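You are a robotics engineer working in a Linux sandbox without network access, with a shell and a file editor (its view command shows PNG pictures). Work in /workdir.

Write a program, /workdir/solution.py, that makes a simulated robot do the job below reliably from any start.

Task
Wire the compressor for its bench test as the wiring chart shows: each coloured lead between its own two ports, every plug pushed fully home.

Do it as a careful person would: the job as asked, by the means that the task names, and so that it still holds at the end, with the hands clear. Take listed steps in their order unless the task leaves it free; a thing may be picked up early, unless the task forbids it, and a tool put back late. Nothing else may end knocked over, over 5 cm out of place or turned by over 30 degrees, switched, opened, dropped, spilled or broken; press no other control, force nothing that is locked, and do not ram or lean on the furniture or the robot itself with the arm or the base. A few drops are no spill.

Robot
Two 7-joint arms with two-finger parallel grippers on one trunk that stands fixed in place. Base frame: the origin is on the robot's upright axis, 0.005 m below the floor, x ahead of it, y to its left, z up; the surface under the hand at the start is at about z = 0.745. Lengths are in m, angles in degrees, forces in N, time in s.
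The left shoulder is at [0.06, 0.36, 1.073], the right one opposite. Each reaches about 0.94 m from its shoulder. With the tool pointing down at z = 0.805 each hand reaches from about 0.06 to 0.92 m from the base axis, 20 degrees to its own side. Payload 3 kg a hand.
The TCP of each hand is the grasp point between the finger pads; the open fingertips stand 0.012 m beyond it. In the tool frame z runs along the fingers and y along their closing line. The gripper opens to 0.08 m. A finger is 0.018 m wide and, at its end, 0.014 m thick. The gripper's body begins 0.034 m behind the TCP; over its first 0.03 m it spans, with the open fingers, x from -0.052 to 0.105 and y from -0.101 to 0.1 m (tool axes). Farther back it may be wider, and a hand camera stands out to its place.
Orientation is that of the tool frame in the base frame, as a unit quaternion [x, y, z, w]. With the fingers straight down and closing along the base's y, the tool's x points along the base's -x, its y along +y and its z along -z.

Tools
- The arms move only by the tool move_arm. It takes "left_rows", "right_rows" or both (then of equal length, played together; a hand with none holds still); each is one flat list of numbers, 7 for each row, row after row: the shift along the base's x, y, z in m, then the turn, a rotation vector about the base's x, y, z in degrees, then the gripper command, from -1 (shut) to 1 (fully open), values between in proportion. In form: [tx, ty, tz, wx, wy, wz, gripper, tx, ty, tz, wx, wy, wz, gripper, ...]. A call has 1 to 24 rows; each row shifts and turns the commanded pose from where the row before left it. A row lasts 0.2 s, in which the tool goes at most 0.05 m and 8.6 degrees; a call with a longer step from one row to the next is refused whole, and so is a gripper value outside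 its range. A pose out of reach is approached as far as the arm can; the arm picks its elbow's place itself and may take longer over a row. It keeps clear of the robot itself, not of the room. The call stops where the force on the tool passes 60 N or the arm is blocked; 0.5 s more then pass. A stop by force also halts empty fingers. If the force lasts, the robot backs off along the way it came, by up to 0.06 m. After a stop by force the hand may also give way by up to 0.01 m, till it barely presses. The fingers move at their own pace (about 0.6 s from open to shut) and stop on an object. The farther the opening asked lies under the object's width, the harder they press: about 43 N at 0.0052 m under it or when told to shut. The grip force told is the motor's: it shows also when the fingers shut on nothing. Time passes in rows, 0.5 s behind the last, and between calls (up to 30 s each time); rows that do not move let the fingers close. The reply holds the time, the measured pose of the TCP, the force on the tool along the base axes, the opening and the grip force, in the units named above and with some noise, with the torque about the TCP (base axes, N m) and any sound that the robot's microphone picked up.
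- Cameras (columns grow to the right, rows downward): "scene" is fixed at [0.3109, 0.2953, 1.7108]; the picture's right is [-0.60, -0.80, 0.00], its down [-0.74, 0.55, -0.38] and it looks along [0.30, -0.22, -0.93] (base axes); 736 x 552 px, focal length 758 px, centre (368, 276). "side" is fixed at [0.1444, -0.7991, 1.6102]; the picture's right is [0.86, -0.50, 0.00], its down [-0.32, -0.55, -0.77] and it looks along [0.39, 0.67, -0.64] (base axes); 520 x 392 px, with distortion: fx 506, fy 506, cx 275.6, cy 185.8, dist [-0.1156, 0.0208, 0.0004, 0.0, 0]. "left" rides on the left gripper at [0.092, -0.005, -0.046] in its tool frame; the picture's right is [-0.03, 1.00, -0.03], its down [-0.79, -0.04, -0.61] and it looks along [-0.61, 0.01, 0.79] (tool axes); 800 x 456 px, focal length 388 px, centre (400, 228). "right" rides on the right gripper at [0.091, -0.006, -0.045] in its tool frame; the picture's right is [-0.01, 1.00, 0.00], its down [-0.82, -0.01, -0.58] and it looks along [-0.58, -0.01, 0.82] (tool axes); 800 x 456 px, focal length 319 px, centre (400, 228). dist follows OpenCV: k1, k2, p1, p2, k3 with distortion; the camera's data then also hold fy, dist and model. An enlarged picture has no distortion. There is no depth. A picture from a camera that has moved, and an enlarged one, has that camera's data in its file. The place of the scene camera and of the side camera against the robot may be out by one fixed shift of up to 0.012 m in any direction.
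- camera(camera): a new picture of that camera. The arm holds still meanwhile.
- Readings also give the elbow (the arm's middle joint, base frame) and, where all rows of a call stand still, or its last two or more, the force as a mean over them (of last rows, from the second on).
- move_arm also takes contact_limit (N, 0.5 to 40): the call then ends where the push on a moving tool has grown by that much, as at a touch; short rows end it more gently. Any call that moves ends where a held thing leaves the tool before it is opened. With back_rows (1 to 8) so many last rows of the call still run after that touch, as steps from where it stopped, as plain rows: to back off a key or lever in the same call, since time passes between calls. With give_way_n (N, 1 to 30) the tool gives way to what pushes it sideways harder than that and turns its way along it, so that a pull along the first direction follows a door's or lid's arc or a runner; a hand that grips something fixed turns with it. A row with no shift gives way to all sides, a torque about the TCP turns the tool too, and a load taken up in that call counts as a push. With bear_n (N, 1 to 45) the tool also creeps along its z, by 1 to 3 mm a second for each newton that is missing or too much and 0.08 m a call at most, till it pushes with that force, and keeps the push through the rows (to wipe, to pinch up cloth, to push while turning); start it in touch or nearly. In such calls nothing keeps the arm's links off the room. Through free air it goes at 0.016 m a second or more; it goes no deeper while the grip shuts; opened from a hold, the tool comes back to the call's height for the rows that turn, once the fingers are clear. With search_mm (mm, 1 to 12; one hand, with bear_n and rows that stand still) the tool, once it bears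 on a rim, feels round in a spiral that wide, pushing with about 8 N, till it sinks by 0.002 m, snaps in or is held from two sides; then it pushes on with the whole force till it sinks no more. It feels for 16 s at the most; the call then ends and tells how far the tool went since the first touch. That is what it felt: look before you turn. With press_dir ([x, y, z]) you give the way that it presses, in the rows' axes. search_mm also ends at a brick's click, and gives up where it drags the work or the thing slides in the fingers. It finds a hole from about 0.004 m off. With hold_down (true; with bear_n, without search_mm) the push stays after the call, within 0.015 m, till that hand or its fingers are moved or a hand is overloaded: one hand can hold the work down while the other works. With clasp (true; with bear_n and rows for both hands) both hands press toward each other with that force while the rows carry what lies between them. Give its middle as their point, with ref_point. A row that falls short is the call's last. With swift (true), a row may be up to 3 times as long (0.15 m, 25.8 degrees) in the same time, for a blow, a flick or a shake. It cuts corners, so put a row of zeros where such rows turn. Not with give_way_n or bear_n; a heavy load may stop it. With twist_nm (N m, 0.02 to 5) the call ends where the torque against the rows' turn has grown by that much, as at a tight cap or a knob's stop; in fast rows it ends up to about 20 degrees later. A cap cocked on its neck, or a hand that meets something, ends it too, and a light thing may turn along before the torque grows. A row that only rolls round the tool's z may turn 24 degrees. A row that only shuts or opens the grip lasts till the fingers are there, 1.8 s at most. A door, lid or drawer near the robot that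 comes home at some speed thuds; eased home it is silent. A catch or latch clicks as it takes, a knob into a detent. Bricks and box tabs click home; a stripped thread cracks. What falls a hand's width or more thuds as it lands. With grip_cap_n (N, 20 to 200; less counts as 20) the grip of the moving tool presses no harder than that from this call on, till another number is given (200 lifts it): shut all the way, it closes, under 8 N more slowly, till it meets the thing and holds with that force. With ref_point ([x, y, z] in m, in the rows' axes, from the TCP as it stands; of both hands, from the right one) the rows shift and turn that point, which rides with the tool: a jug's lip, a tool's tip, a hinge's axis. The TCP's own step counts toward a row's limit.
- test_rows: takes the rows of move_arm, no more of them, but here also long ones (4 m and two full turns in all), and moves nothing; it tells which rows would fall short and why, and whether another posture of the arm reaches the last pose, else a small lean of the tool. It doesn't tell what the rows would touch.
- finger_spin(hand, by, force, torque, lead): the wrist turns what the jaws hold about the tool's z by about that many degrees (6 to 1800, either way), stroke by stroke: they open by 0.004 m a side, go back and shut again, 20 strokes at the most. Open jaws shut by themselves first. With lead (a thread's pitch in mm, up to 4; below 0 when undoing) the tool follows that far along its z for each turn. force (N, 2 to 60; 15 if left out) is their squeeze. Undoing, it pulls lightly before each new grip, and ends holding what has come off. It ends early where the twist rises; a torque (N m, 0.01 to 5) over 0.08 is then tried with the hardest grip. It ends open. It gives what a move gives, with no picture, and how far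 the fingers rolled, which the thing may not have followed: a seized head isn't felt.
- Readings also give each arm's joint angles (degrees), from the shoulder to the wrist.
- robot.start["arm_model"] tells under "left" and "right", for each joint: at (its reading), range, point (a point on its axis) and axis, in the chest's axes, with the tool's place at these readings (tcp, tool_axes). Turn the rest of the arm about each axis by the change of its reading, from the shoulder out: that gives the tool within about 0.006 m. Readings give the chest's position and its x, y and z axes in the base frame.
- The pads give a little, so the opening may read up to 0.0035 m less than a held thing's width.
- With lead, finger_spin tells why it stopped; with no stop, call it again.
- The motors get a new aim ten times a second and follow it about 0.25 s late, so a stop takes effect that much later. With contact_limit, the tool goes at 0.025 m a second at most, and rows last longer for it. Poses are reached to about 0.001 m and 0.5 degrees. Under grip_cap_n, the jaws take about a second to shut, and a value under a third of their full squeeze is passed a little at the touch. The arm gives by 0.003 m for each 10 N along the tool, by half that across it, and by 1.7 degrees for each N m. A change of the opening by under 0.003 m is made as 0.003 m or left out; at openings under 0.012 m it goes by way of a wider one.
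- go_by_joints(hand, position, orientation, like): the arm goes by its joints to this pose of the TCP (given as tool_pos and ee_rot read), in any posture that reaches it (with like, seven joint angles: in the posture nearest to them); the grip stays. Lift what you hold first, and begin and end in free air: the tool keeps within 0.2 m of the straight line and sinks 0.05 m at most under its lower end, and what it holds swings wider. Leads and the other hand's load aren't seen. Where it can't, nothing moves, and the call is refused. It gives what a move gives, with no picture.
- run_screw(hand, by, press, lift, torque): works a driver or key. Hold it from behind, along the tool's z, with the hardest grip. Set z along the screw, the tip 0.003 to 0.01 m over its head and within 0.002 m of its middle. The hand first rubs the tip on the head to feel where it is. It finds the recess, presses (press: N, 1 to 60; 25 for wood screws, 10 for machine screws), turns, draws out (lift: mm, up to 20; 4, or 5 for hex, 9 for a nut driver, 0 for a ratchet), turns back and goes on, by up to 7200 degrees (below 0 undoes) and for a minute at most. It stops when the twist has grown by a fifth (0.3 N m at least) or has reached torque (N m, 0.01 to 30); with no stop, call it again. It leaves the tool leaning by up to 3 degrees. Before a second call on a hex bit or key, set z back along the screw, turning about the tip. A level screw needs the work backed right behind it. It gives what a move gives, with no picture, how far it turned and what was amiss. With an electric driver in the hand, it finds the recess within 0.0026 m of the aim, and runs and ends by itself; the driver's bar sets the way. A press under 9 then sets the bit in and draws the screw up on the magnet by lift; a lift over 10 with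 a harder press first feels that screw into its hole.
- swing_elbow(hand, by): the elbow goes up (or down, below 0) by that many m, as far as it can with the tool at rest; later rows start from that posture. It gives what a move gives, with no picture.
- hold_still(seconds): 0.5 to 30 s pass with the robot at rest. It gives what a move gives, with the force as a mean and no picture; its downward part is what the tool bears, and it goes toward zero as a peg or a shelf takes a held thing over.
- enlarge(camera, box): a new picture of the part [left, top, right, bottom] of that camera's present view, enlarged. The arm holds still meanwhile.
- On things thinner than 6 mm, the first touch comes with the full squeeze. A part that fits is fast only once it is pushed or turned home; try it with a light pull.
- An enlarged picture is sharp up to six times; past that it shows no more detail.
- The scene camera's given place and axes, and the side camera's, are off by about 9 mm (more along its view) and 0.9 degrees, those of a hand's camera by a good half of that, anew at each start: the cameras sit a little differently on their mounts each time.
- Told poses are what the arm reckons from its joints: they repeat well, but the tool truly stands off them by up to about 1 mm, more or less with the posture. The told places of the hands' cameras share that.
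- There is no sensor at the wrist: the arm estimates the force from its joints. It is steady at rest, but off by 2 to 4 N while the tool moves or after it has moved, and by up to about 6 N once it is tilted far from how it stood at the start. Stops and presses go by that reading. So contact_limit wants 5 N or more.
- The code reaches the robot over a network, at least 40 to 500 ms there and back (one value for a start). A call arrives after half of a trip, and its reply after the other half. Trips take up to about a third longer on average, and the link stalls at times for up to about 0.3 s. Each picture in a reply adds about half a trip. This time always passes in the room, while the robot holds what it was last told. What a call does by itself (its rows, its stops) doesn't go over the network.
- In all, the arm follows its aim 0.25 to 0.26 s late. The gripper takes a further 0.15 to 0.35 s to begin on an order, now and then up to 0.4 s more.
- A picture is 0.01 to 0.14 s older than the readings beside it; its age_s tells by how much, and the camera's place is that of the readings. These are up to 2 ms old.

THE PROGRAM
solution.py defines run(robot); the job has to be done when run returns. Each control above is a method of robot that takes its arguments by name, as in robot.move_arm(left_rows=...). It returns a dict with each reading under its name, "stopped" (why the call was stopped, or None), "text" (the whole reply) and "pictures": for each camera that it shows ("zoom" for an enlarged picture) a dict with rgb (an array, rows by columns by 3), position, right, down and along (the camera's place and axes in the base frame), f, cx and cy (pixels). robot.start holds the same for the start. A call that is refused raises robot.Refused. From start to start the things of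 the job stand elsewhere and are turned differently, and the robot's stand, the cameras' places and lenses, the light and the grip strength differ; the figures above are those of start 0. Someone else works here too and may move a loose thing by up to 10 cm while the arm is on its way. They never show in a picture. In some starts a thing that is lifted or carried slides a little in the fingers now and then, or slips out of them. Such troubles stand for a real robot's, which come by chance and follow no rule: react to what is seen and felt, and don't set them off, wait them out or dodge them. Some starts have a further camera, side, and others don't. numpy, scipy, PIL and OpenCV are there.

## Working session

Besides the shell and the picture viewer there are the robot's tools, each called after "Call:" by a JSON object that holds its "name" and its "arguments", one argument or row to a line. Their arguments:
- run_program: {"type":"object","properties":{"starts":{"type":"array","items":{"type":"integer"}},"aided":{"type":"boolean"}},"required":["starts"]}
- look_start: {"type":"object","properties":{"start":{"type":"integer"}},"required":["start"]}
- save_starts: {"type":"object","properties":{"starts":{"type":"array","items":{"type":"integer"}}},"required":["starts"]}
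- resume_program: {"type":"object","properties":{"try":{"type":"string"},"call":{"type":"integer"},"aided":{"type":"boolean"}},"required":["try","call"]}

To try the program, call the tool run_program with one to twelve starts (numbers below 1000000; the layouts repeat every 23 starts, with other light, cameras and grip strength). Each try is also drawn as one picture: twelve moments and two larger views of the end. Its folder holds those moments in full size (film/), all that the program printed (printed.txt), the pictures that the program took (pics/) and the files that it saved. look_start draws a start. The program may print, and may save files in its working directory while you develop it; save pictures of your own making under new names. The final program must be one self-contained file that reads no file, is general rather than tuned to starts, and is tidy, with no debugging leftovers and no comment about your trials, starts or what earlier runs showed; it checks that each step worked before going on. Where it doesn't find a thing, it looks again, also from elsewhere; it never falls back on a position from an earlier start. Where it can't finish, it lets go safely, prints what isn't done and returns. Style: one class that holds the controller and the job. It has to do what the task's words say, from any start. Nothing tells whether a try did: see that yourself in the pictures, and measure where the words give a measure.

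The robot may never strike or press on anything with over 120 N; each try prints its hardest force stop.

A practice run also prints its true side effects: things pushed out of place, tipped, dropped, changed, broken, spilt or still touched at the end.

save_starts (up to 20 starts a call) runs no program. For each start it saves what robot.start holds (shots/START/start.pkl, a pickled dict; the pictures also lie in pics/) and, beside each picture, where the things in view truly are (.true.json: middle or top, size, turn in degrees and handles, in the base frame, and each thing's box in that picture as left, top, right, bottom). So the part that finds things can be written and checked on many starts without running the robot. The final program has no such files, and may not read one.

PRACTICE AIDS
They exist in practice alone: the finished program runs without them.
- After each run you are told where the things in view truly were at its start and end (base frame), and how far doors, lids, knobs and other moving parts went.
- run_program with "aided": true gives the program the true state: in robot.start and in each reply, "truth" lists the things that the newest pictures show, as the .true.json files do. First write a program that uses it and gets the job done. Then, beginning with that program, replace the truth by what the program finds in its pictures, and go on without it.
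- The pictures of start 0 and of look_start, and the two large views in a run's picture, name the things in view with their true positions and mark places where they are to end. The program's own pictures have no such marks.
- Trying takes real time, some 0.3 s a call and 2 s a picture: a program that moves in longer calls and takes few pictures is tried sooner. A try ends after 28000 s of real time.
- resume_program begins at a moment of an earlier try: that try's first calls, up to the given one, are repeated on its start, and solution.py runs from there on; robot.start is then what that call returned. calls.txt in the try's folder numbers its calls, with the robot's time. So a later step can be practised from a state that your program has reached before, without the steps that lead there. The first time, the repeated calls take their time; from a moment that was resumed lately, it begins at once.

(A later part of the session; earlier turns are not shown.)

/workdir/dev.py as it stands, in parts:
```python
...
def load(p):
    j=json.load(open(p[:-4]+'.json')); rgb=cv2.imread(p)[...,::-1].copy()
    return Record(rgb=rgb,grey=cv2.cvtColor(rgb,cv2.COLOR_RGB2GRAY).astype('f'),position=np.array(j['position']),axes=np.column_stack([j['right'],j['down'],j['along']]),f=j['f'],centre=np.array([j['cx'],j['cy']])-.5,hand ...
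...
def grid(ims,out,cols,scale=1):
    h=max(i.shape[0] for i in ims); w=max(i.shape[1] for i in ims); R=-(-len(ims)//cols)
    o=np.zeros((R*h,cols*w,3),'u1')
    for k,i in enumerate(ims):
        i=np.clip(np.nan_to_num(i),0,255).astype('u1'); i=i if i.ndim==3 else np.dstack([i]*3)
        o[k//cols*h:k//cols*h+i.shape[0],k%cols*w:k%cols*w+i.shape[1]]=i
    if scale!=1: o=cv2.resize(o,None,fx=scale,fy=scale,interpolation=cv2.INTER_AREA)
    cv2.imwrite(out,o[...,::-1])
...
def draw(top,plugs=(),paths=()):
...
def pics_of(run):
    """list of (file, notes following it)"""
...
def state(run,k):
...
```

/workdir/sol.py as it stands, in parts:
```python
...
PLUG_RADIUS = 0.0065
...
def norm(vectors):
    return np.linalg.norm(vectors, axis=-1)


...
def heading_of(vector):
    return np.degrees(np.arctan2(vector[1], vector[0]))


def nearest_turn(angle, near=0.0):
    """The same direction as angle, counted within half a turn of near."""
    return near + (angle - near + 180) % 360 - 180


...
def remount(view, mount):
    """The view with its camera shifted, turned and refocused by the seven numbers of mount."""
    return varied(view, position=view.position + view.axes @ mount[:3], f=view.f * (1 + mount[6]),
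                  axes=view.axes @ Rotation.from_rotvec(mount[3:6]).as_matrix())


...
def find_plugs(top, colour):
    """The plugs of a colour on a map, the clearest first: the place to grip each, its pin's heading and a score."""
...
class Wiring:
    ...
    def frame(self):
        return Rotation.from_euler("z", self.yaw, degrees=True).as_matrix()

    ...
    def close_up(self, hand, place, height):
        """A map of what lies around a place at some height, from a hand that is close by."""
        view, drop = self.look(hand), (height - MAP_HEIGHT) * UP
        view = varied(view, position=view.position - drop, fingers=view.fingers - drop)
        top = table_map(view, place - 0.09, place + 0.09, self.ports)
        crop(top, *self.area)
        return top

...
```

View /workdir/v/a.png

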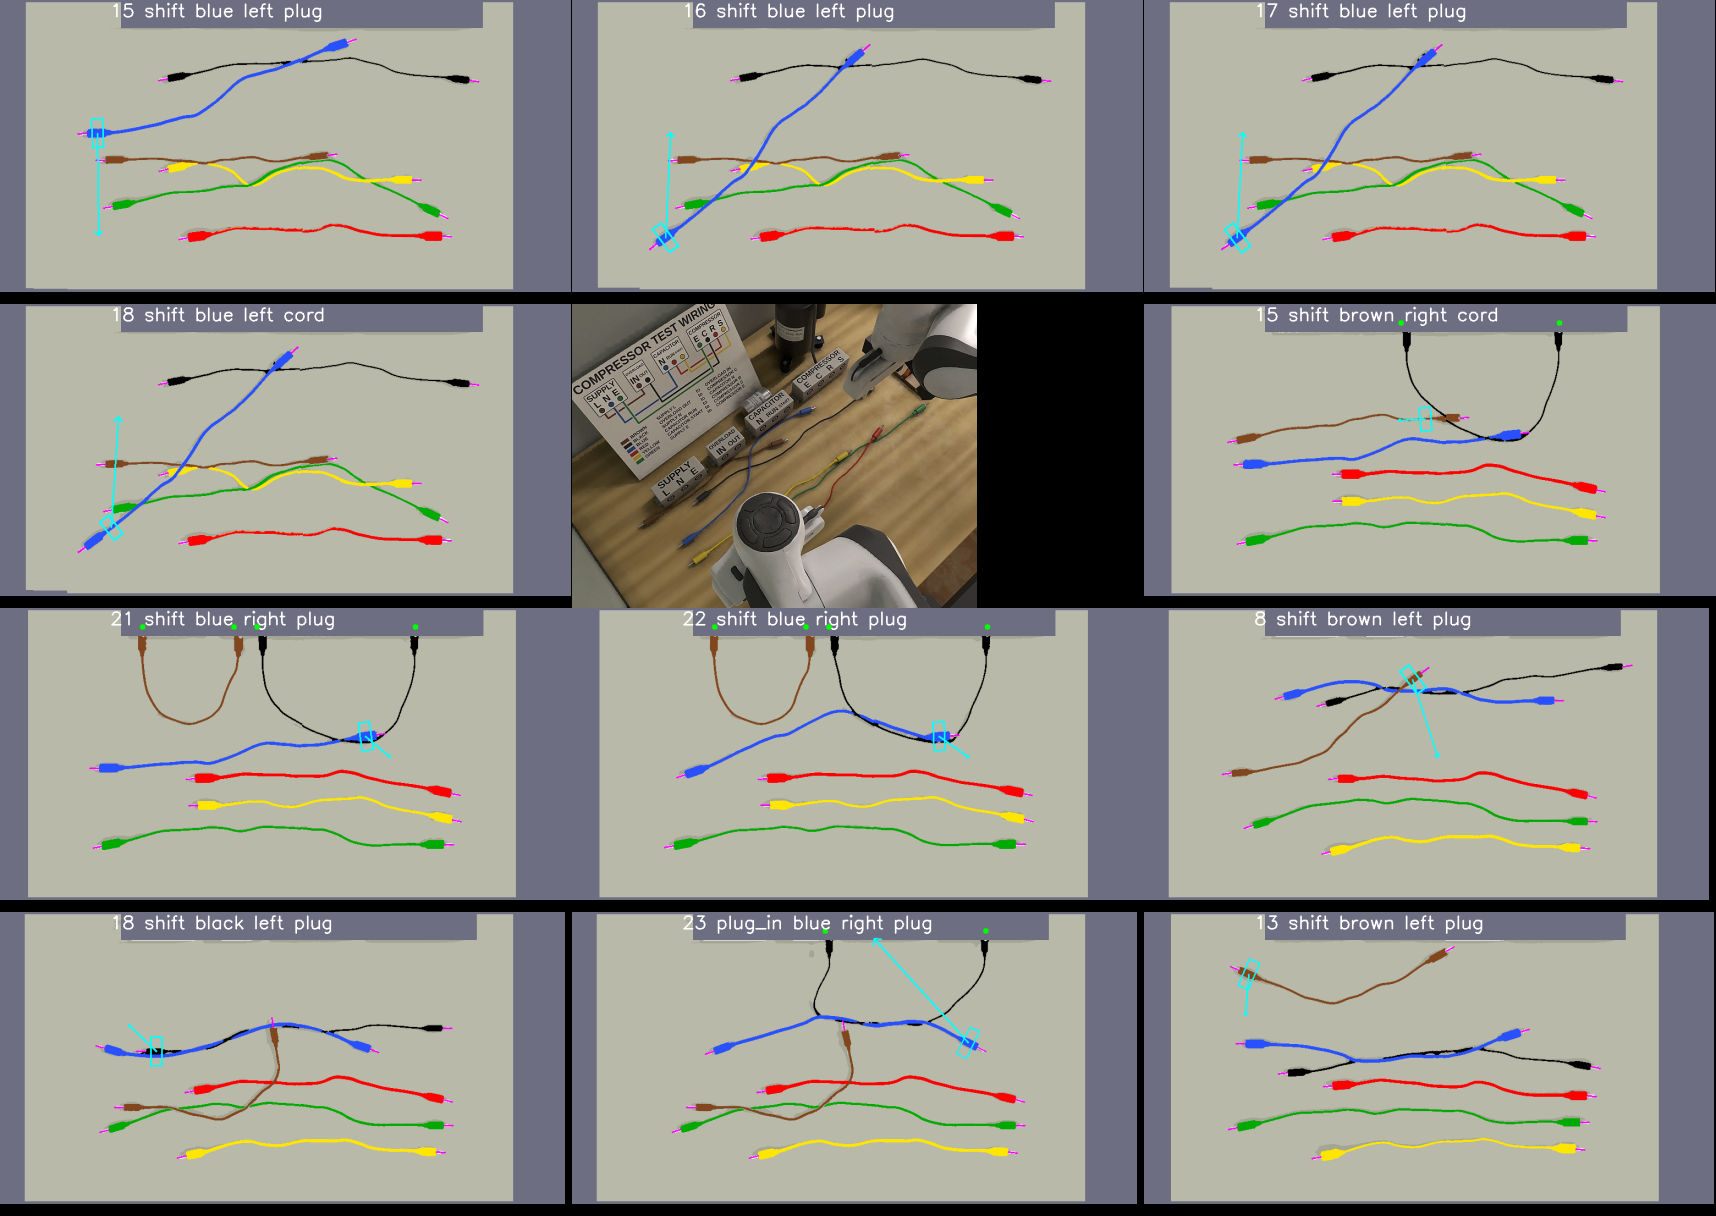

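```bash
cd /workdir && cat > fk.py <<'E'
from dev import *
from sol import *
import re,sys
st=pickle.load(open('shots/0/start.pkl','rb'))
def fk(h,q):
    m=st['arm_model'][h]; R=np.eye(3); t=np.zeros(3); P=[];A=[]
    for i in range(7):
        p=R@m['point'][i]+t; a=R@m['axis'][i]; P.append(p);A.append(a)
        r=Rotation.from_rotvec(a*(q[i]-m['at'][i]),degrees=True).as_matrix(); R=r@R; t=r@(t-p)+p
    c=np.array(st['chest position'])
    return np.array(P)+c,np.array(A),R@m['tcp']+t+c
def rows(run):
    w,_=state(run,1)
    for l in open(f'runs/{run}/calls.log'):
        for h,p,q in re.findall(r' (l) n\d+ p(\[[^\]]*\]) F\[[^\]]*\] w\S+ q(\[[^\]]*\])',l):
            q=eval(q); P,A,tcp=fk('left',q); b=lambda v:(v-w.origin)@w.frame()
            yield int(l.split()[0]),b(np.array(eval(p))),q,b(P),A@w.frame(),w.area[1][1]
if __name__=='__main__':
  for run in [r[5:] for r in sorted(glob.glob(f'runs/{sys.argv[1]}_*'))]:
    o=[]
    for n,p,q,P,A,wall in rows(run):
        a=A[5]; ext=max(P[5,1]+s*.125*a[1]+.04*np.sqrt(1-min(1,a[1]**2)) for s in (1,-1))
        o.append((wall-ext,n,p.round(3),q[:5],round(P[5,1]-p[1],3),a.round(2),round(wall-P[3,1],3),round(wall,3)))
        if run=='012_start54' and n in(366,367,369,371,377,378,380): print('   ',*o[-1])
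    o.sort(key=lambda t:t[0]); print(run,'%.3f'%o[0][0],*o[0][1:],'n<.02:',sum(t[0]<.02 for t in o),'elbow',min(t[6] for t in o))
E
python3 fk.py '01[12]'
```

```text
011_start24 0.018 415 [-0.138  0.075  0.139] [-14, 19, 5, 125, -3] -0.003 [-0.03  1.    0.  ] 0.158 0.216 n<.02: 3 elbow 0.118
011_start25 0.008 325 [-0.329  0.074  0.014] [-20, 26, 8, 145, -23] 0.008 [0.12 0.99 0.01] 0.154 0.219 n<.02: 7 elbow 0.154
011_start30 -0.015 659 [-0.37   0.118  0.14 ] [16, -10, -42, 165, -34] -0.018 [0.04 0.99 0.12] 0.191 0.214 n<.02: 11 elbow 0.173
011_start36 -0.007 705 [-0.175  0.126  0.074] [27, 36, -43, 136, -27] -0.026 [0.35 0.81 0.47] 0.275 0.217 n<.02: 22 elbow 0.144
012_start46 0.007 482 [-0.231  0.108  0.14 ] [21, 8, -30, 141, -7] -0.032 [-0.11  0.99  0.13] 0.214 0.212 n<.02: 11 elbow 0.153
012_start49 -0.015 78 [-0.212  0.152  0.074] [2, 25, -20, 129, 2] -0.051 [-0.31  0.94  0.13] 0.229 0.218 n<.02: 8 elbow 0.131
012_start50 -0.031 282 [-0.312  0.118  0.015] [-21, 21, 4, 152, -16] 0.005 [0.04 1.   0.01] 0.117 0.219 n<.02: 26 elbow 0.114
012_start51 -0.007 115 [-0.23   0.117  0.14 ] [19, 9, -27, 140, 8] -0.023 [-0.24  0.97 -0.  ] 0.177 0.219 n<.02: 10 elbow 0.15
012_start52 0.022 85 [-0.414  0.059  0.141] [16, -17, -18, 169, -12] 0.009 [0.12 0.99 0.01] 0.138 0.218 n<.02: 0 elbow 0.133
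    0.04491700339937413 366 [-0.378  0.081  0.05 ] [17, 10, -15, 166, 31] -0.039 [-0.46  0.89 -0.  ] 0.184 0.217
    0.0723117068063896 367 [-0.378  0.08   0.016] [0, 19, 5, 162, 47] -0.057 [-0.65  0.76 -0.01] 0.174 0.217
    -0.010919822488928338 369 [-0.379  0.08   0.124] [25, -12, -38, 170, -21] 0.018 [ 0.15  0.99 -0.  ] 0.116 0.217
    -0.007554834070040262 371 [-0.381  0.077  0.129] [25, -13, -37, 170, -22] 0.017 [0.18 0.98 0.  ] 0.115 0.217
    -0.007644222137369955 377 [-0.381  0.077  0.13 ] [24, -14, -36, 170, -22] 0.017 [0.18 0.98 0.  ] 0.114 0.217
    0.002721977875670273 378 [-0.379  0.081  0.099] [30, -5, -40, 170, -12] 0.006 [ 0.05  1.   -0.01] 0.136 0.217
    0.011520804291405867 380 [-0.38   0.053  0.136] [26, -15, -33, 170, -21] 0.022 [0.25 0.97 0.01] 0.116 0.217
012_start54 -0.034 413 [-0.376  0.083  0.014] [-10, 20, -6, 162, -42] 0.038 [0.47 0.89 0.  ] 0.126 0.217 n<.02: 31 elbow 0.114
012_start55 -0.026 122 [-0.126  0.142  0.08 ] [-1, 29, -11, 119, 10] -0.032 [-0.28  0.96 -0.  ] 0.169 0.215 n<.02: 7 elbow 0.122
012_start56 0.022 106 [-0.42   0.049  0.14 ] [20, -16, -26, 169, -16] 0.013 [0.13 0.99 0.  ] 0.143 0.213 n<.02: 0 elbow 0.141
```

```bash
cd /workdir && cat > t19.py <<'E'
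from fk import *
for run in [r[5:] for r in sorted(glob.glob(f'runs/{sys.argv[1]}_*'))]:
    R=list(rows(run)); d=np.array([r[5]-r[3][3,1] for r in R]); L={l.split()[0]:l.split()[2] for l in open(f'runs/{run}/calls.log') if l[0]!='#'}
    print(run,'shoulder-wall %.3f'%(R[0][5]-R[0][3][0,1]),'sh x %.3f'%R[0][3][0,0],'min %.3f'%d.min())
    for i in np.flatnonzero((d<float(sys.argv[2]))&(d==ndimage.minimum_filter1d(d,15))):
        n,p,q,P,A,wall=R[i]; print('    %.3f'%d[i],n,L[str(n)][:4],p.round(2),q,'ax4',A[3].round(1),'before',d[max(0,i-6):i].round(2))
E
python3 t19.py '01[12]' .14
```

```text
011_start24 shoulder-wall 0.178 sh x -0.697 min 0.118
    0.118 882 move [-0.05 -0.08  0.08] [-27, 42, 30, 110, -62, 21, -125] ax4 [ 0.   0.9 -0.3] before [0.16 0.17 0.16 0.15 0.15 0.17]
    0.118 896 move [-0.05 -0.08  0.14] [-31, 35, 35, 113, -55, 24, -131] ax4 [ 0.1  0.9 -0.3] before [0.12 0.13 0.13 0.12 0.12 0.13]
    0.138 1027 move [-0.02 -0.04  0.04] [-18, 46, 16, 105, -50, 14, -136] ax4 [-0.   1.  -0.2] before [0.15 0.14 0.15 0.14 0.14 0.14]
    0.131 1035 move [-0.05 -0.04  0.14] [-26, 31, 26, 116, -43, 19, -142] ax4 [ 0.   1.  -0.2] before [0.14 0.14 0.14 0.14 0.14 0.14]
    0.138 1069 move [-0.05 -0.    0.14] [-22, 29, 18, 118, -32, 15, -152] ax4 [-0.   1.  -0.1] before [0.15 0.15 0.15 0.14 0.14 0.14]
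011_start25 shoulder-wall 0.226 sh x -0.756 min 0.154
011_start30 shoulder-wall 0.243 sh x -0.703 min 0.173
011_start36 shoulder-wall 0.203 sh x -0.723 min 0.144
012_start46 shoulder-wall 0.219 sh x -0.700 min 0.153
012_start49 shoulder-wall 0.251 sh x -0.724 min 0.131
    0.131 525 move [-0.43  0.08  0.14] [37, -26, -62, 164, -54, 44, -38] ax4 [-0.4  0.9 -0.4] before [0.33 0.33 0.25 0.26 0.26 0.26]
012_start50 shoulder-wall 0.167 sh x -0.706 min 0.114
    0.134 126 move [-0.34  0.06  0.14] [26, -10, -34, 162, -13, 26, 98] ax4 [-0.1  1.  -0.1] before [0.2  0.2  0.19 0.2  0.2  0.2 ]
    0.114 254 go_b [-0.25  0.07  0.3 ] [25, -20, -28, 144, -23, 47, -96] ax4 [ 0.   1.  -0.2] before [0.16 0.13 0.14 0.16 0.16 0.16]
    0.117 282 move [-0.31  0.12  0.01] [-21, 21, 4, 152, -16, 6, 98] ax4 [-0.2  1.  -0. ] before [0.16 0.18 0.16 0.13 0.13 0.12]
    0.117 283 move [-0.31  0.12  0.01] [-21, 21, 4, 152, -16, 6, 98] ax4 [-0.2  1.  -0. ] before [0.18 0.16 0.13 0.13 0.12 0.12]
012_start51 shoulder-wall 0.171 sh x -0.712 min 0.150
012_start52 shoulder-wall 0.167 sh x -0.737 min 0.133
    0.138 86 move [-0.41  0.05  0.14] [17, -17, -18, 169, -11, 27, -82] ax4 [-0.   1.  -0.1] before [0.24 0.23 0.18 0.18 0.18 0.14]
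    0.139 451 move [-0.05 -0.    0.08] [-8, 39, 13, 107, -30, 15, -153] ax4 [-0.   1.  -0.1] before [0.22 0.22 0.23 0.24 0.24 0.22]
    0.134 462 move [-0.05 -0.    0.14] [-12, 32, 18, 109, -27, 21, -156] ax4 [ 0.   1.  -0.2] before [0.14 0.14 0.14 0.14 0.14 0.14]
    0.136 831 move [-0.05 -0.08  0.08] [-11, 43, 23, 103, -48, 22, -135] ax4 [ 0.1  1.  -0.3] before [0.19 0.19 0.19 0.19 0.19 0.19]
    0.133 841 move [-0.05 -0.08  0.14] [-15, 36, 29, 105, -43, 26, -139] ax4 [ 0.1  1.  -0.3] before [0.14 0.14 0.14 0.14 0.14 0.14]
012_start54 shoulder-wall 0.162 sh x -0.697 min 0.114
    0.114 374 move [-0.38  0.08  0.13] [24, -14, -36, 170, -22, 23, -40] ax4 [-0.2  1.  -0.1] before [0.17 0.12 0.12 0.11 0.11 0.11]
    0.114 377 move [-0.38  0.08  0.13] [24, -14, -36, 170, -22, 23, -41] ax4 [-0.2  1.  -0.1] before [0.11 0.11 0.11 0.11 0.14 0.14]
    0.120 394 move [-0.38  0.08  0.05] [-27, 10, 12, 165, -34, 4, -32] ax4 [-0.2  1.  -0. ] before [0.16 0.16 0.21 0.2  0.14 0.14]
    0.118 416 move [-0.3   0.07  0.07] [-33, 12, 24, 155, -24, 14, -52] ax4 [-0.1  1.  -0.1] before [0.14 0.14 0.12 0.13 0.13 0.15]
    0.118 417 move [-0.3   0.07  0.07] [-33, 12, 24, 155, -24, 14, -51] ax4 [-0.1  1.  -0.1] before [0.14 0.12 0.13 0.13 0.15 0.12]
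    0.136 711 move [-0.05 -0.    0.08] [-11, 36, 11, 115, -36, 10, -147] ax4 [-0.   1.  -0.1] before [0.21 0.21 0.22 0.23 0.23 0.21]
    0.131 721 move [-0.05  0.    0.14] [-16, 29, 18, 118, -33, 16, -150] ax4 [ 0.   1.  -0.1] before [0.14 0.14 0.14 0.14 0.14 0.14]
012_start55 shoulder-wall 0.178 sh x -0.699 min 0.122
    0.122 417 move [-0.05 -0.    0.14] [-26, 30, 25, 118, -30, 15, -154] ax4 [-0.   1.  -0.2] before [0.13 0.13 0.13 0.13 0.13 0.13]
    0.136 686 move [-0.05 -0.08  0.14] [-23, 33, 30, 114, -49, 22, -134] ax4 [ 0.1  1.  -0.3] before [0.15 0.15 0.15 0.15 0.15 0.14]
    0.130 728 go_b [-0.39 -0.08  0.14] [52, -15, -40, 168, -24, 25, -40] ax4 [ 0.3  0.9 -0.2] before [0.17 0.17 0.17 0.16 0.17 0.17]
012_start56 shoulder-wall 0.182 sh x -0.740 min 0.141
```

```bash
cd /workdir && cat > t20.py <<'E'
from fk import *
def full(q):
    m=st['arm_model']['left']; R=np.eye(3); t=np.zeros(3); P=[];A=[]
    for i in range(7):
        p=R@m['point'][i]+t; a=R@m['axis'][i]; P.append(p);A.append(a)
        r=Rotation.from_rotvec(a*(q[i]-m['at'][i]),degrees=True).as_matrix(); R=r@R; t=r@(t-p)+p
    x=R@m['tcp']+t; P=np.array(P);A=np.array(A)
    return x,R,np.vstack([np.cross(A,x-P).T,A.T]),P
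def minnorm(q,x1,R1,n=25):
    q=np.array(q,float)
    for k in range(n,0,-1):
        x,R,J,P=full(q); e=np.r_[x1-x,Rotation.from_matrix(R1@R.T).as_rotvec()]/k
        q+=np.degrees(np.linalg.pinv(J)@e)
    return q
if __name__=='__main__':
  for run,a,b in(('012_start55',398,409),('012_start54',362,369),('012_start50',276,282)):
    R=[r for r in rows(run) if a<=r[0]<=b]
    for r0,r1 in zip(R,R[1:]):
        x,Rm,_,P=full(r1[2]); q=minnorm(r0[2],x,Rm)
        print(r1[0],r1[1].round(2),r1[2],'%.3f'%P[3,1],'| pred',q.round().astype(int),'%.3f'%full(q)[3][3,1])
    print()
E
python3 t20.py; grep -l swing_elbow *.py runs/*/calls.txt | head
```

```text
399 [-0.13  0.03  0.07] [13, 27, -16, 131, -33, 8, -109] 0.334 | pred [  13   27  -16  131  -32    8 -110] 0.333
401 [-0.14  0.03  0.07] [14, 27, -18, 131, -35, 7, -107] 0.333 | pred [  14   27  -18  131  -34    7 -107] 0.332
402 [-0.14  0.03  0.05] [14, 31, -18, 130, -35, 4, -106] 0.329 | pred [  14   31  -18  130  -35    4 -106] 0.329
403 [-0.14  0.03  0.02] [16, 37, -20, 127, -35, 0, -104] 0.318 | pred [  16   37  -20  127  -35    0 -104] 0.318
404 [-0.14  0.03  0.02] [16, 37, -20, 127, -35, 0, -104] 0.318 | pred [  16   37  -20  127  -35    0 -104] 0.318
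405 [-0.13  0.03  0.08] [12, 26, -16, 131, -35, 8, -108] 0.339 | pred [  13   26  -16  131  -34    8 -109] 0.337
406 [-0.05 -0.    0.08] [-13, 36, 11, 115, -34, 9, -149] 0.401 | pred [ -13   36   11  115  -34    9 -149] 0.401
407 [-0.05 -0.    0.04] [-10, 41, 7, 113, -37, 6, -146] 0.397 | pred [ -10   41    7  113  -36    6 -147] 0.395
408 [-0.04  0.    0.04] [-12, 42, 9, 111, -36, 7, -148] 0.404 | pred [ -12   42    9  111  -36    7 -148] 0.404
409 [-0.04  0.    0.04] [-11, 42, 8, 111, -36, 7, -147] 0.401 | pred [ -11   42    8  111  -36    7 -147] 0.401

363 [-0.19  0.07  0.01] [10, 31, -11, 132, 20, 17, -104] 0.335 | pred [  11   31  -11  132   21   17 -105] 0.334
364 [-0.19  0.07  0.01] [10, 31, -11, 132, 20, 17, -104] 0.335 | pred [  10   31  -11  132   20   17 -104] 0.335
365 [-0.19  0.07  0.08] [14, 21, -15, 135, 15, 23, -101] 0.335 | pred [  14   21  -15  135   15   23 -101] 0.335
366 [-0.38  0.08  0.05] [17, 10, -15, 166, 31, 4, -78] 0.341 | pred [ 17  10 -15 166  31   4 -78] 0.341
367 [-0.38  0.08  0.02] [0, 19, 5, 162, 47, -2, -92] 0.353 | pred [ -2  19   6 163  42  -2 -88] 0.357
368 [-0.38  0.08  0.02] [-2, 19, 7, 162, 48, -3, -93] 0.356 | pred [ -2  19   7 162  48  -3 -93] 0.357
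369 [-0.38  0.08  0.12] [25, -12, -38, 170, -21, 20, -41] 0.407 | pred [ 22 -12 -34 170 -19  20 -43] 0.402

277 [-0.32  0.12  0.14] [-23, -4, 10, 157, 1, 27, 86] 0.370 | pred [-24  -4  11 157   1  27  86] 0.370
278 [-0.32  0.12  0.07] [-28, 8, 13, 156, -8, 15, 93] 0.402 | pred [-23   8   8 156  -6  15  91] 0.397
280 [-0.31  0.12  0.07] [-28, 9, 13, 155, -8, 15, 92] 0.404 | pred [-28   9  13 155  -8  15  92] 0.404
281 [-0.31  0.12  0.05] [-26, 14, 10, 154, -12, 11, 95] 0.415 | pred [-26  14  10 154 -12  11  95] 0.415
282 [-0.31  0.12  0.01] [-21, 21, 4, 152, -16, 6, 98] 0.423 | pred [-21  21   4 152 -16   6  98] 0.423
```

```bash
cd /workdir && cat > t21.py <<'E'
from t20 import *
import multiprocessing as mp
RNG=np.array(st['arm_model']['left']['range'])
def nearest(like,x1,R1):
    q=minnorm(like,x1,R1,10)
    for _ in range(25):
        x,R,J,P=full(q); Ji=np.linalg.pinv(J)
        q+=np.degrees(Ji@np.r_[x1-x,Rotation.from_matrix(R1@R.T).as_rotvec()])+.4*(np.eye(7)-Ji@J)@(like-q)
    return q
def segs(run):
    w,_=state(run,1); R={r[0]:r for r in rows(run)}; out=[]; cur=None
    for l in open(f'runs/{run}/calls.log'):
        if l.startswith('## STEP'): cur=[] if ' left ' in l else None; out.append((l[8:40],cur)); on=False
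        elif l[0]!='#' and cur is not None:
            n=int(l.split()[0])
            if n in R and R[n][1][2]<.15:
                cur.append(R[n])
                if len(cur)>6 and R[n][1][2]>.12: cur=None
    return w,[(t,c) for t,c in out if c and len(c)>7]
SW=(12,22,32,42,55)
def one(run):
    w,S=segs(run); out=[]
    for t,c in S:
        k=[i for i,r in enumerate(c) if r[1][2]<.1][0]; c=c[max(k-1,0):]
        T=[full(r[2])[:2] for i,r in enumerate(c) if i==0 or norm(r[1]-c[i-1][1])>.01]
        sh=full(c[0][2])[3][0]; b=heading_of(T[0][0]-sh); q=c[0][2]; res=[]
        for s in SW:
            hd=heading_of(T[0][1]@np.array(st['arm_model']['left']['tool_axes'])[0]); q7=nearest_turn(hd-b-180,q[6])
            q=nearest(np.array([s-b,15,-s,125,0,45,q7]),*T[0]); Q=[q]
            for x,R in T[1:]: q=minnorm(q,x,R,10); Q.append(q)
            E=np.array([(full(q)[3][3]-sh)@w.frame() for q in Q])[:,1]; Q=np.array(Q)
            res.append([E.max(),E.min(),*np.minimum(Q-RNG[:,0],RNG[:,1]-Q).min(axis=0)]); q=c[0][2]
        out.append((run,t,min(norm((x-sh)[:2]) for x,_ in T),np.array(res)))
    return out
if __name__=='__main__':
    with mp.Pool(2) as p: O=sum(p.map(one,[r[5:] for r in sorted(glob.glob('runs/01[12]_*'))]),[])
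    pickle.dump(O,open('/tmp/O.pkl','wb')); X=np.array([o[3] for o in O]); r=np.array([o[2] for o in O]); print(len(O))
    for name,m in(('far',r>.37),('near',r<=.37)):
      for i,s in enumerate(SW): print(name,s,'out',np.percentile(X[m,i,0],[50,90,98,100]).round(3),'in',np.percentile(X[m,i,1],[0,10,50]).round(3),'limits',X[m,i,2:].min(axis=0).round())
    print(np.sort(X[:,:,0].min(axis=1))[-8:])
E
OMP_NUM_THREADS=1 python3 t21.py
```

```text
200
far 12 out [-0.016  0.04   0.067  0.082] in [-0.225 -0.166 -0.075] limits [79. 30. 94. 12. 84. 17. -2.]
far 22 out [-0.024  0.029  0.058  0.071] in [-0.235 -0.18  -0.089] limits [17. 31. 55. 12. 81. 17. -8.]
far 32 out [-0.033  0.024  0.048  0.06 ] in [-0.244 -0.196 -0.109] limits [ 24.  31.  58.  12.  78.  17. -15.]
far 42 out [-0.041  0.023  0.041  0.051] in [-0.253 -0.209 -0.128] limits [ 29.  31.  64.  12.  75.  17. -22.]
far 55 out [-0.057  0.029  0.056  0.067] in [-0.262 -0.223 -0.147] limits [-14.  24.  27.  12.  82.  16. -31.]
near 12 out [0.019 0.048 0.068 0.078] in [-0.148 -0.131 -0.043] limits [126.  38. 114.   3.  89.  24.  -9.]
near 22 out [0.023 0.055 0.071 0.097] in [-0.163 -0.143 -0.061] limits [116.  39. 106.   3.  85.  24. -13.]
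near 32 out [0.027 0.064 0.088 0.103] in [-0.178 -0.153 -0.077] limits [104.  39. 107.   3.  81.  24. -14.]
near 42 out [0.039 0.085 0.106 0.106] in [-0.192 -0.162 -0.09 ] limits [ 43.  39.  47.  -1.  78.  24. -11.]
near 55 out [0.055 0.107 0.169 0.211] in [-0.208 -0.172 -0.11 ] limits [-56.  39.  32.  -5. -55.  24. -24.]
[0.0313 0.0348 0.036  0.0372 0.0413 0.043  0.0464 0.048 ]
```

```bash
cd /workdir && cat > t22.py <<'E'
from t21 import *
def scan(q0,x1,R1):
    out={0:q0}
    for sgn in(1,-1):
        q=q0.copy(); v=None
        for k in range(1,13):
            for _ in range(2):
                x,R,J,P=full(q); n=np.linalg.svd(J)[2][-1]
                if v is None: v=n*sgn*np.sign(P[3,1]-full(q+n)[3][3,1])
                v=n*np.sign(n@v); q=q+6*v+np.degrees(np.linalg.pinv(J)@np.r_[x1-x,Rotation.from_matrix(R1@R.T).as_rotvec()])
            if k in(1,2,3,4,6,8,10,12) and (sgn>0 or k<3): out[sgn*k]=q
    return out
def one(run):
    w,S=segs(run); out=[]
    for t,c in S:
        k=[i for i,r in enumerate(c) if r[1][2]<.1][0]; c=c[max(k-1,0):]
        T=[full(r[2])[:2] for i,r in enumerate(c) if i==0 or norm(r[1]-c[i-1][1])>.01]
        sh=full(c[0][2])[3][0]
        for i in(0,-1):
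            d=T[i][0]-sh; d[2]=0; T[i]=(T[i][0]+d/norm(d)*max(0,.38-norm(d)),T[i][1])
        b=heading_of(T[0][0]-sh); q=c[0][2]; res=[]
        hd=heading_of(T[0][1]@np.array(st['arm_model']['left']['tool_axes'])[0]); q7=nearest_turn(hd-b-180,q[6])
        for k,q in sorted(scan(nearest(np.array([12-b,15,-12,125,0,45,q7]),*T[0]),*T[0]).items()):
            Q=[q]
            for x,R in T[1:]: q=minnorm(q,x,R,6); Q.append(q)
            E=np.array([(full(q)[3][3]-sh)@w.frame() for q in Q])[:,1]; Q=np.array(Q)
            res.append([E.max(),E.min(),np.minimum(Q-RNG[:,0],RNG[:,1]-Q).min(),k,*Q[0]])
            if k>=0 and res[-1][0]<.015: break
        out.append((run,t,min(norm((x-sh)[:2]) for x,_ in T),np.array(res)))
    return out
if __name__=='__main__':
    with mp.Pool(2) as p: O=sum(p.map(one,[r[5:] for r in sorted(glob.glob('runs/01[12]_*'))]),[])
    O.sort(key=lambda o:-o[3][2,0]); print(sum(o[3][2,0]>.015 for o in O))
    for i,(run,t,r,X) in enumerate(O):
        b=X[(X[:,0]+.01*np.maximum(5-X[:,2],0)).argmin()]
        if i<8 or b[0]>.018: print(run[4:],t[:16],'r%.2f'%r,'%.3f'%X[2,0],'->',b[:2].round(3),b[2:].round().astype(int))
E
OMP_NUM_THREADS=1 python3 t22.py
```

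```text
58
start49 44 plug_in brown r0.52 0.084 -> [-0.02  -0.164] [   7   10   66   38  -71  136   33   31 -122]
start30 15 plug_in brown r0.56 0.070 -> [ 0.013 -0.107] [  22    6   52   31  -56  129   16   26 -117]
start25 16 plug_in brown r0.52 0.069 -> [-0.01  -0.174] [ 22   8  69  35 -66 132  22  37 -95]
start30 19 plug_in blue  r0.47 0.067 -> [ 0.015 -0.11 ] [ 30   8  67  22 -69 144   1  26 -93]
start49 55 plug_in red l r0.48 0.062 -> [ 0.019 -0.211] [ 24  10  88  33 -75 139  22  37 -93]
start30 24 plug_in green r0.37 0.061 -> [0.049 0.012] [ 10  -2   2  -7 -26 163 -23  17  51]
start25 30 shift red lef r0.33 0.058 -> [ 0.033 -0.035] [  5  -2   9   3   5 149  -1  26 -10]
start25 27 plug_in green r0.39 0.055 -> [ 0.038 -0.041] [ 20  -2  25  -1 -26 154 -35  35 -48]
start30 2 shift green le r0.33 0.051 -> [ 0.047 -0.027] [   6    1   22    7  -19  143    6   29 -106]
start46 29 plug_in green r0.33 0.046 -> [ 0.03  -0.009] [ 11  -2  20  -6 -23 157 -39  36 -50]
start30 3 shift green le r0.34 0.046 -> [0.046 0.012] [   9    0   -3   -6  -12  160   -3   25 -181]
start25 13 shift brown l r0.44 0.044 -> [ 0.029 -0.068] [   8    1   22   34  -15  101   12   46 -128]
start36 32 plug_in green r0.41 0.040 -> [ 0.025 -0.055] [ 20  -2  22   0 -28 154 -43  29 -62]
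start36 6 shift black le r0.33 0.031 -> [ 0.027 -0.164] [  5   1  41  28 -16 111  11  42 -96]
start36 10 shift black l r0.40 0.026 -> [ 0.02  -0.081] [  16   -1    4   -3  -21  157   -2   25 -171]
```

```bash
cd /workdir && cat > t23.py <<'E'
from t21 import *
CAND=[(12,15),(0,15),(25,15),(25,30),(45,30),(60,30),(80,30),(-30,15)]
def one(run):
    w,S=segs(run); out=[]; wall=w.area[1][1]; ch=np.array(st['chest position'])
    for t,c in S:
        k=[i for i,r in enumerate(c) if r[1][2]<.1][0]; c=c[max(k-1,0):]
        T=[full(r[2])[:2] for i,r in enumerate(c) if i==0 or norm(r[1]-c[i-1][1])>.01]
        sh=full(c[0][2])[3][0]
        for i in(0,-1):
            d=T[i][0]-sh; d[2]=0; T[i]=(T[i][0]+d/norm(d)*max(0,float(sys.argv[1])-norm(d)),T[i][1])
        b=heading_of(T[0][0]-sh); q=c[0][2]; res=[]
        hd=heading_of(T[0][1]@np.array(st['arm_model']['left']['tool_axes'])[0]); q7=nearest_turn(hd-b-180,q[6])
        for k,(s,q2) in enumerate(CAND):
            q=minnorm(np.array([s-b,q2,-s,125,0,45,q7]),*T[0],12); Q=[q]
            for x,R in T[1:]: q=minnorm(q,x,R,6); Q.append(q)
            by=lambda v:wall-((v+ch-w.origin)@w.frame())[1]
            E=np.array([by(full(q)[3][3]) for q in Q]); Q=np.array(Q)
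            park=np.array([10,-20,0,137,-8,37,-162]); I=[full(q) for e in(0,-1) for q in np.linspace(park,Q[e],7)]
            res.append([E.min(),min(by(i[3][3]) for i in I),min(by(i[0]) for i in I)-min(by(I[6][0]),by(I[-1][0])),np.minimum(Q-RNG[:,0],RNG[:,1]-Q).min(),k,*Q[0]])
            if res[-1][0]>.15 and res[-1][3]>4: break
        out.append((run,t,min(norm((x-sh)[:2]) for x,_ in T),np.array(res)))
    return out
if __name__=='__main__':
    with mp.Pool(2) as p: O=sum(p.map(one,[r[5:] for r in sorted(glob.glob('runs/01[12]_*'))]),[])
    O.sort(key=lambda o:o[3][0,0]); print(sum(o[3][0,0]<.15 for o in O))
    for i,(run,t,r,X) in enumerate(O):
        b=X[(-X[:,0]+.01*np.maximum(4-X[:,3],0)).argmin()]
        if i<12 or b[0]<.145 or b[3]<3: print(run[4:],t[:16],'r%.2f'%r,'%.3f'%X[0,0],'->',b[:3].round(3),b[3:].round().astype(int))
E
OMP_NUM_THREADS=1 python3 t23.py .38
```

```text
15
start54 29 plug_in brown r0.47 0.127 -> [0.161 0.15  0.   ] [ 32   4  59  15 -57 142 -12  31 -73]
start56 18 plug_in brown r0.51 0.131 -> [0.17 0.17 0.  ] [ 39   4  52  20 -52 135  -6  35 -76]
start52 18 plug_in brown r0.51 0.131 -> [0.15 0.15 0.  ] [ 41   3  41  14 -34 133 -17  40 -64]
start50 28 plug_in brown r0.46 0.132 -> [0.165 0.154 0.   ] [ 31   4  67  12 -59 143 -16  36 -63]
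start24 41 plug_in blue  r0.54 0.138 -> [0.154 0.154 0.   ] [ 41   2  19  24 -19 115  21  61  17]
start50 9 shift brown le r0.32 0.140 -> [0.155 0.155 0.   ] [  6   1  -7   4   0 145   0  29 -89]
start51 15 plug_in brown r0.56 0.140 -> [0.155 0.155 0.   ] [ 40   2  31  19 -32 130 -18  27 -92]
start24 42 plug_in brown r0.48 0.142 -> [0.152 0.152 0.   ] [ 34   2  53  17 -23 126   7  57  -5]
start55 17 plug_in brown r0.57 0.145 -> [0.16 0.16 0.  ] [  31    2   30   19  -31  134  -12   13 -128]
start52 19 plug_in blue  r0.46 0.146 -> [0.16  0.158 0.   ] [ 31   2  35   6 -30 142 -28  36 -62]
start56 20 plug_in blue  r0.46 0.147 -> [0.161 0.161 0.   ] [ 33   2  33   9 -30 140 -23  39 -53]
start50 25 plug_in blue  r0.54 0.147 -> [0.161 0.16  0.   ] [ 41   2  30  23 -25 117  -3  57 -37]
start50 10 shift brown l r0.31 0.154 -> [0.154 0.154 0.   ] [  3   0   3  -7 -13 160  -4  27 -48]
start54 26 plug_in blue  r0.67 0.289 -> [ 0.273  0.156 -0.25 ] [   3    1   26   29    6  116   10   15 -204]
```

```bash
cd /workdir && cat > t24.py <<'E'
from dev import *
from sol import *
import sys,re
ims=[]
for run in sys.argv[1:]:
    w,_=state(run,1); last=''
    for f,note in pics_of(run):
        if 'no longer' in note:
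            m=re.search(r'STEP \d+ \w+ (\w+) .* at \[\s*(\S+)\s+([^\s\]]+)\s*\] hd (\S+)',last); c=m[1]; p=np.array([float(m[2]),float(m[3])])
            v=load(f); v.hand='left' if f.endswith('left.png') else 'right'
            v.rgb=v.rgb.astype('f'); v.position=(v.position-w.origin)@w.frame(); v.axes=w.frame().T@v.axes; v=remount(v,w.mounts[v.hand]); v.fingers=np.zeros((0,10,3))
            w.look=lambda h:v; top=w.close_up(v.hand,p,PLUG_RADIUS); print(run,c,p,m[4],find_plugs(top,c))
            ims+=[cv2.resize(v.rgb,(632,360)),cv2.resize(draw(top,find_plugs(top,c)),(360,360),interpolation=0)]
        if 'STEP' in note: last=note
grid([np.hstack(ims[i:i+2]) for i in range(0,len(ims),2)][:4],'v/a.png',2,.8)
E
python3 t24.py 012_start52 012_start55
```

```text
012_start52 brown [-0.044  0.029] 66 [namespace(place=array([-0.0443,  0.0277]), heading=np.float64(66.0), score=np.float64(0.5213881730506874))]
012_start55 brown [-0.064  0.069] 67 []
012_start55 brown [-0.064  0.069] 67 []
```

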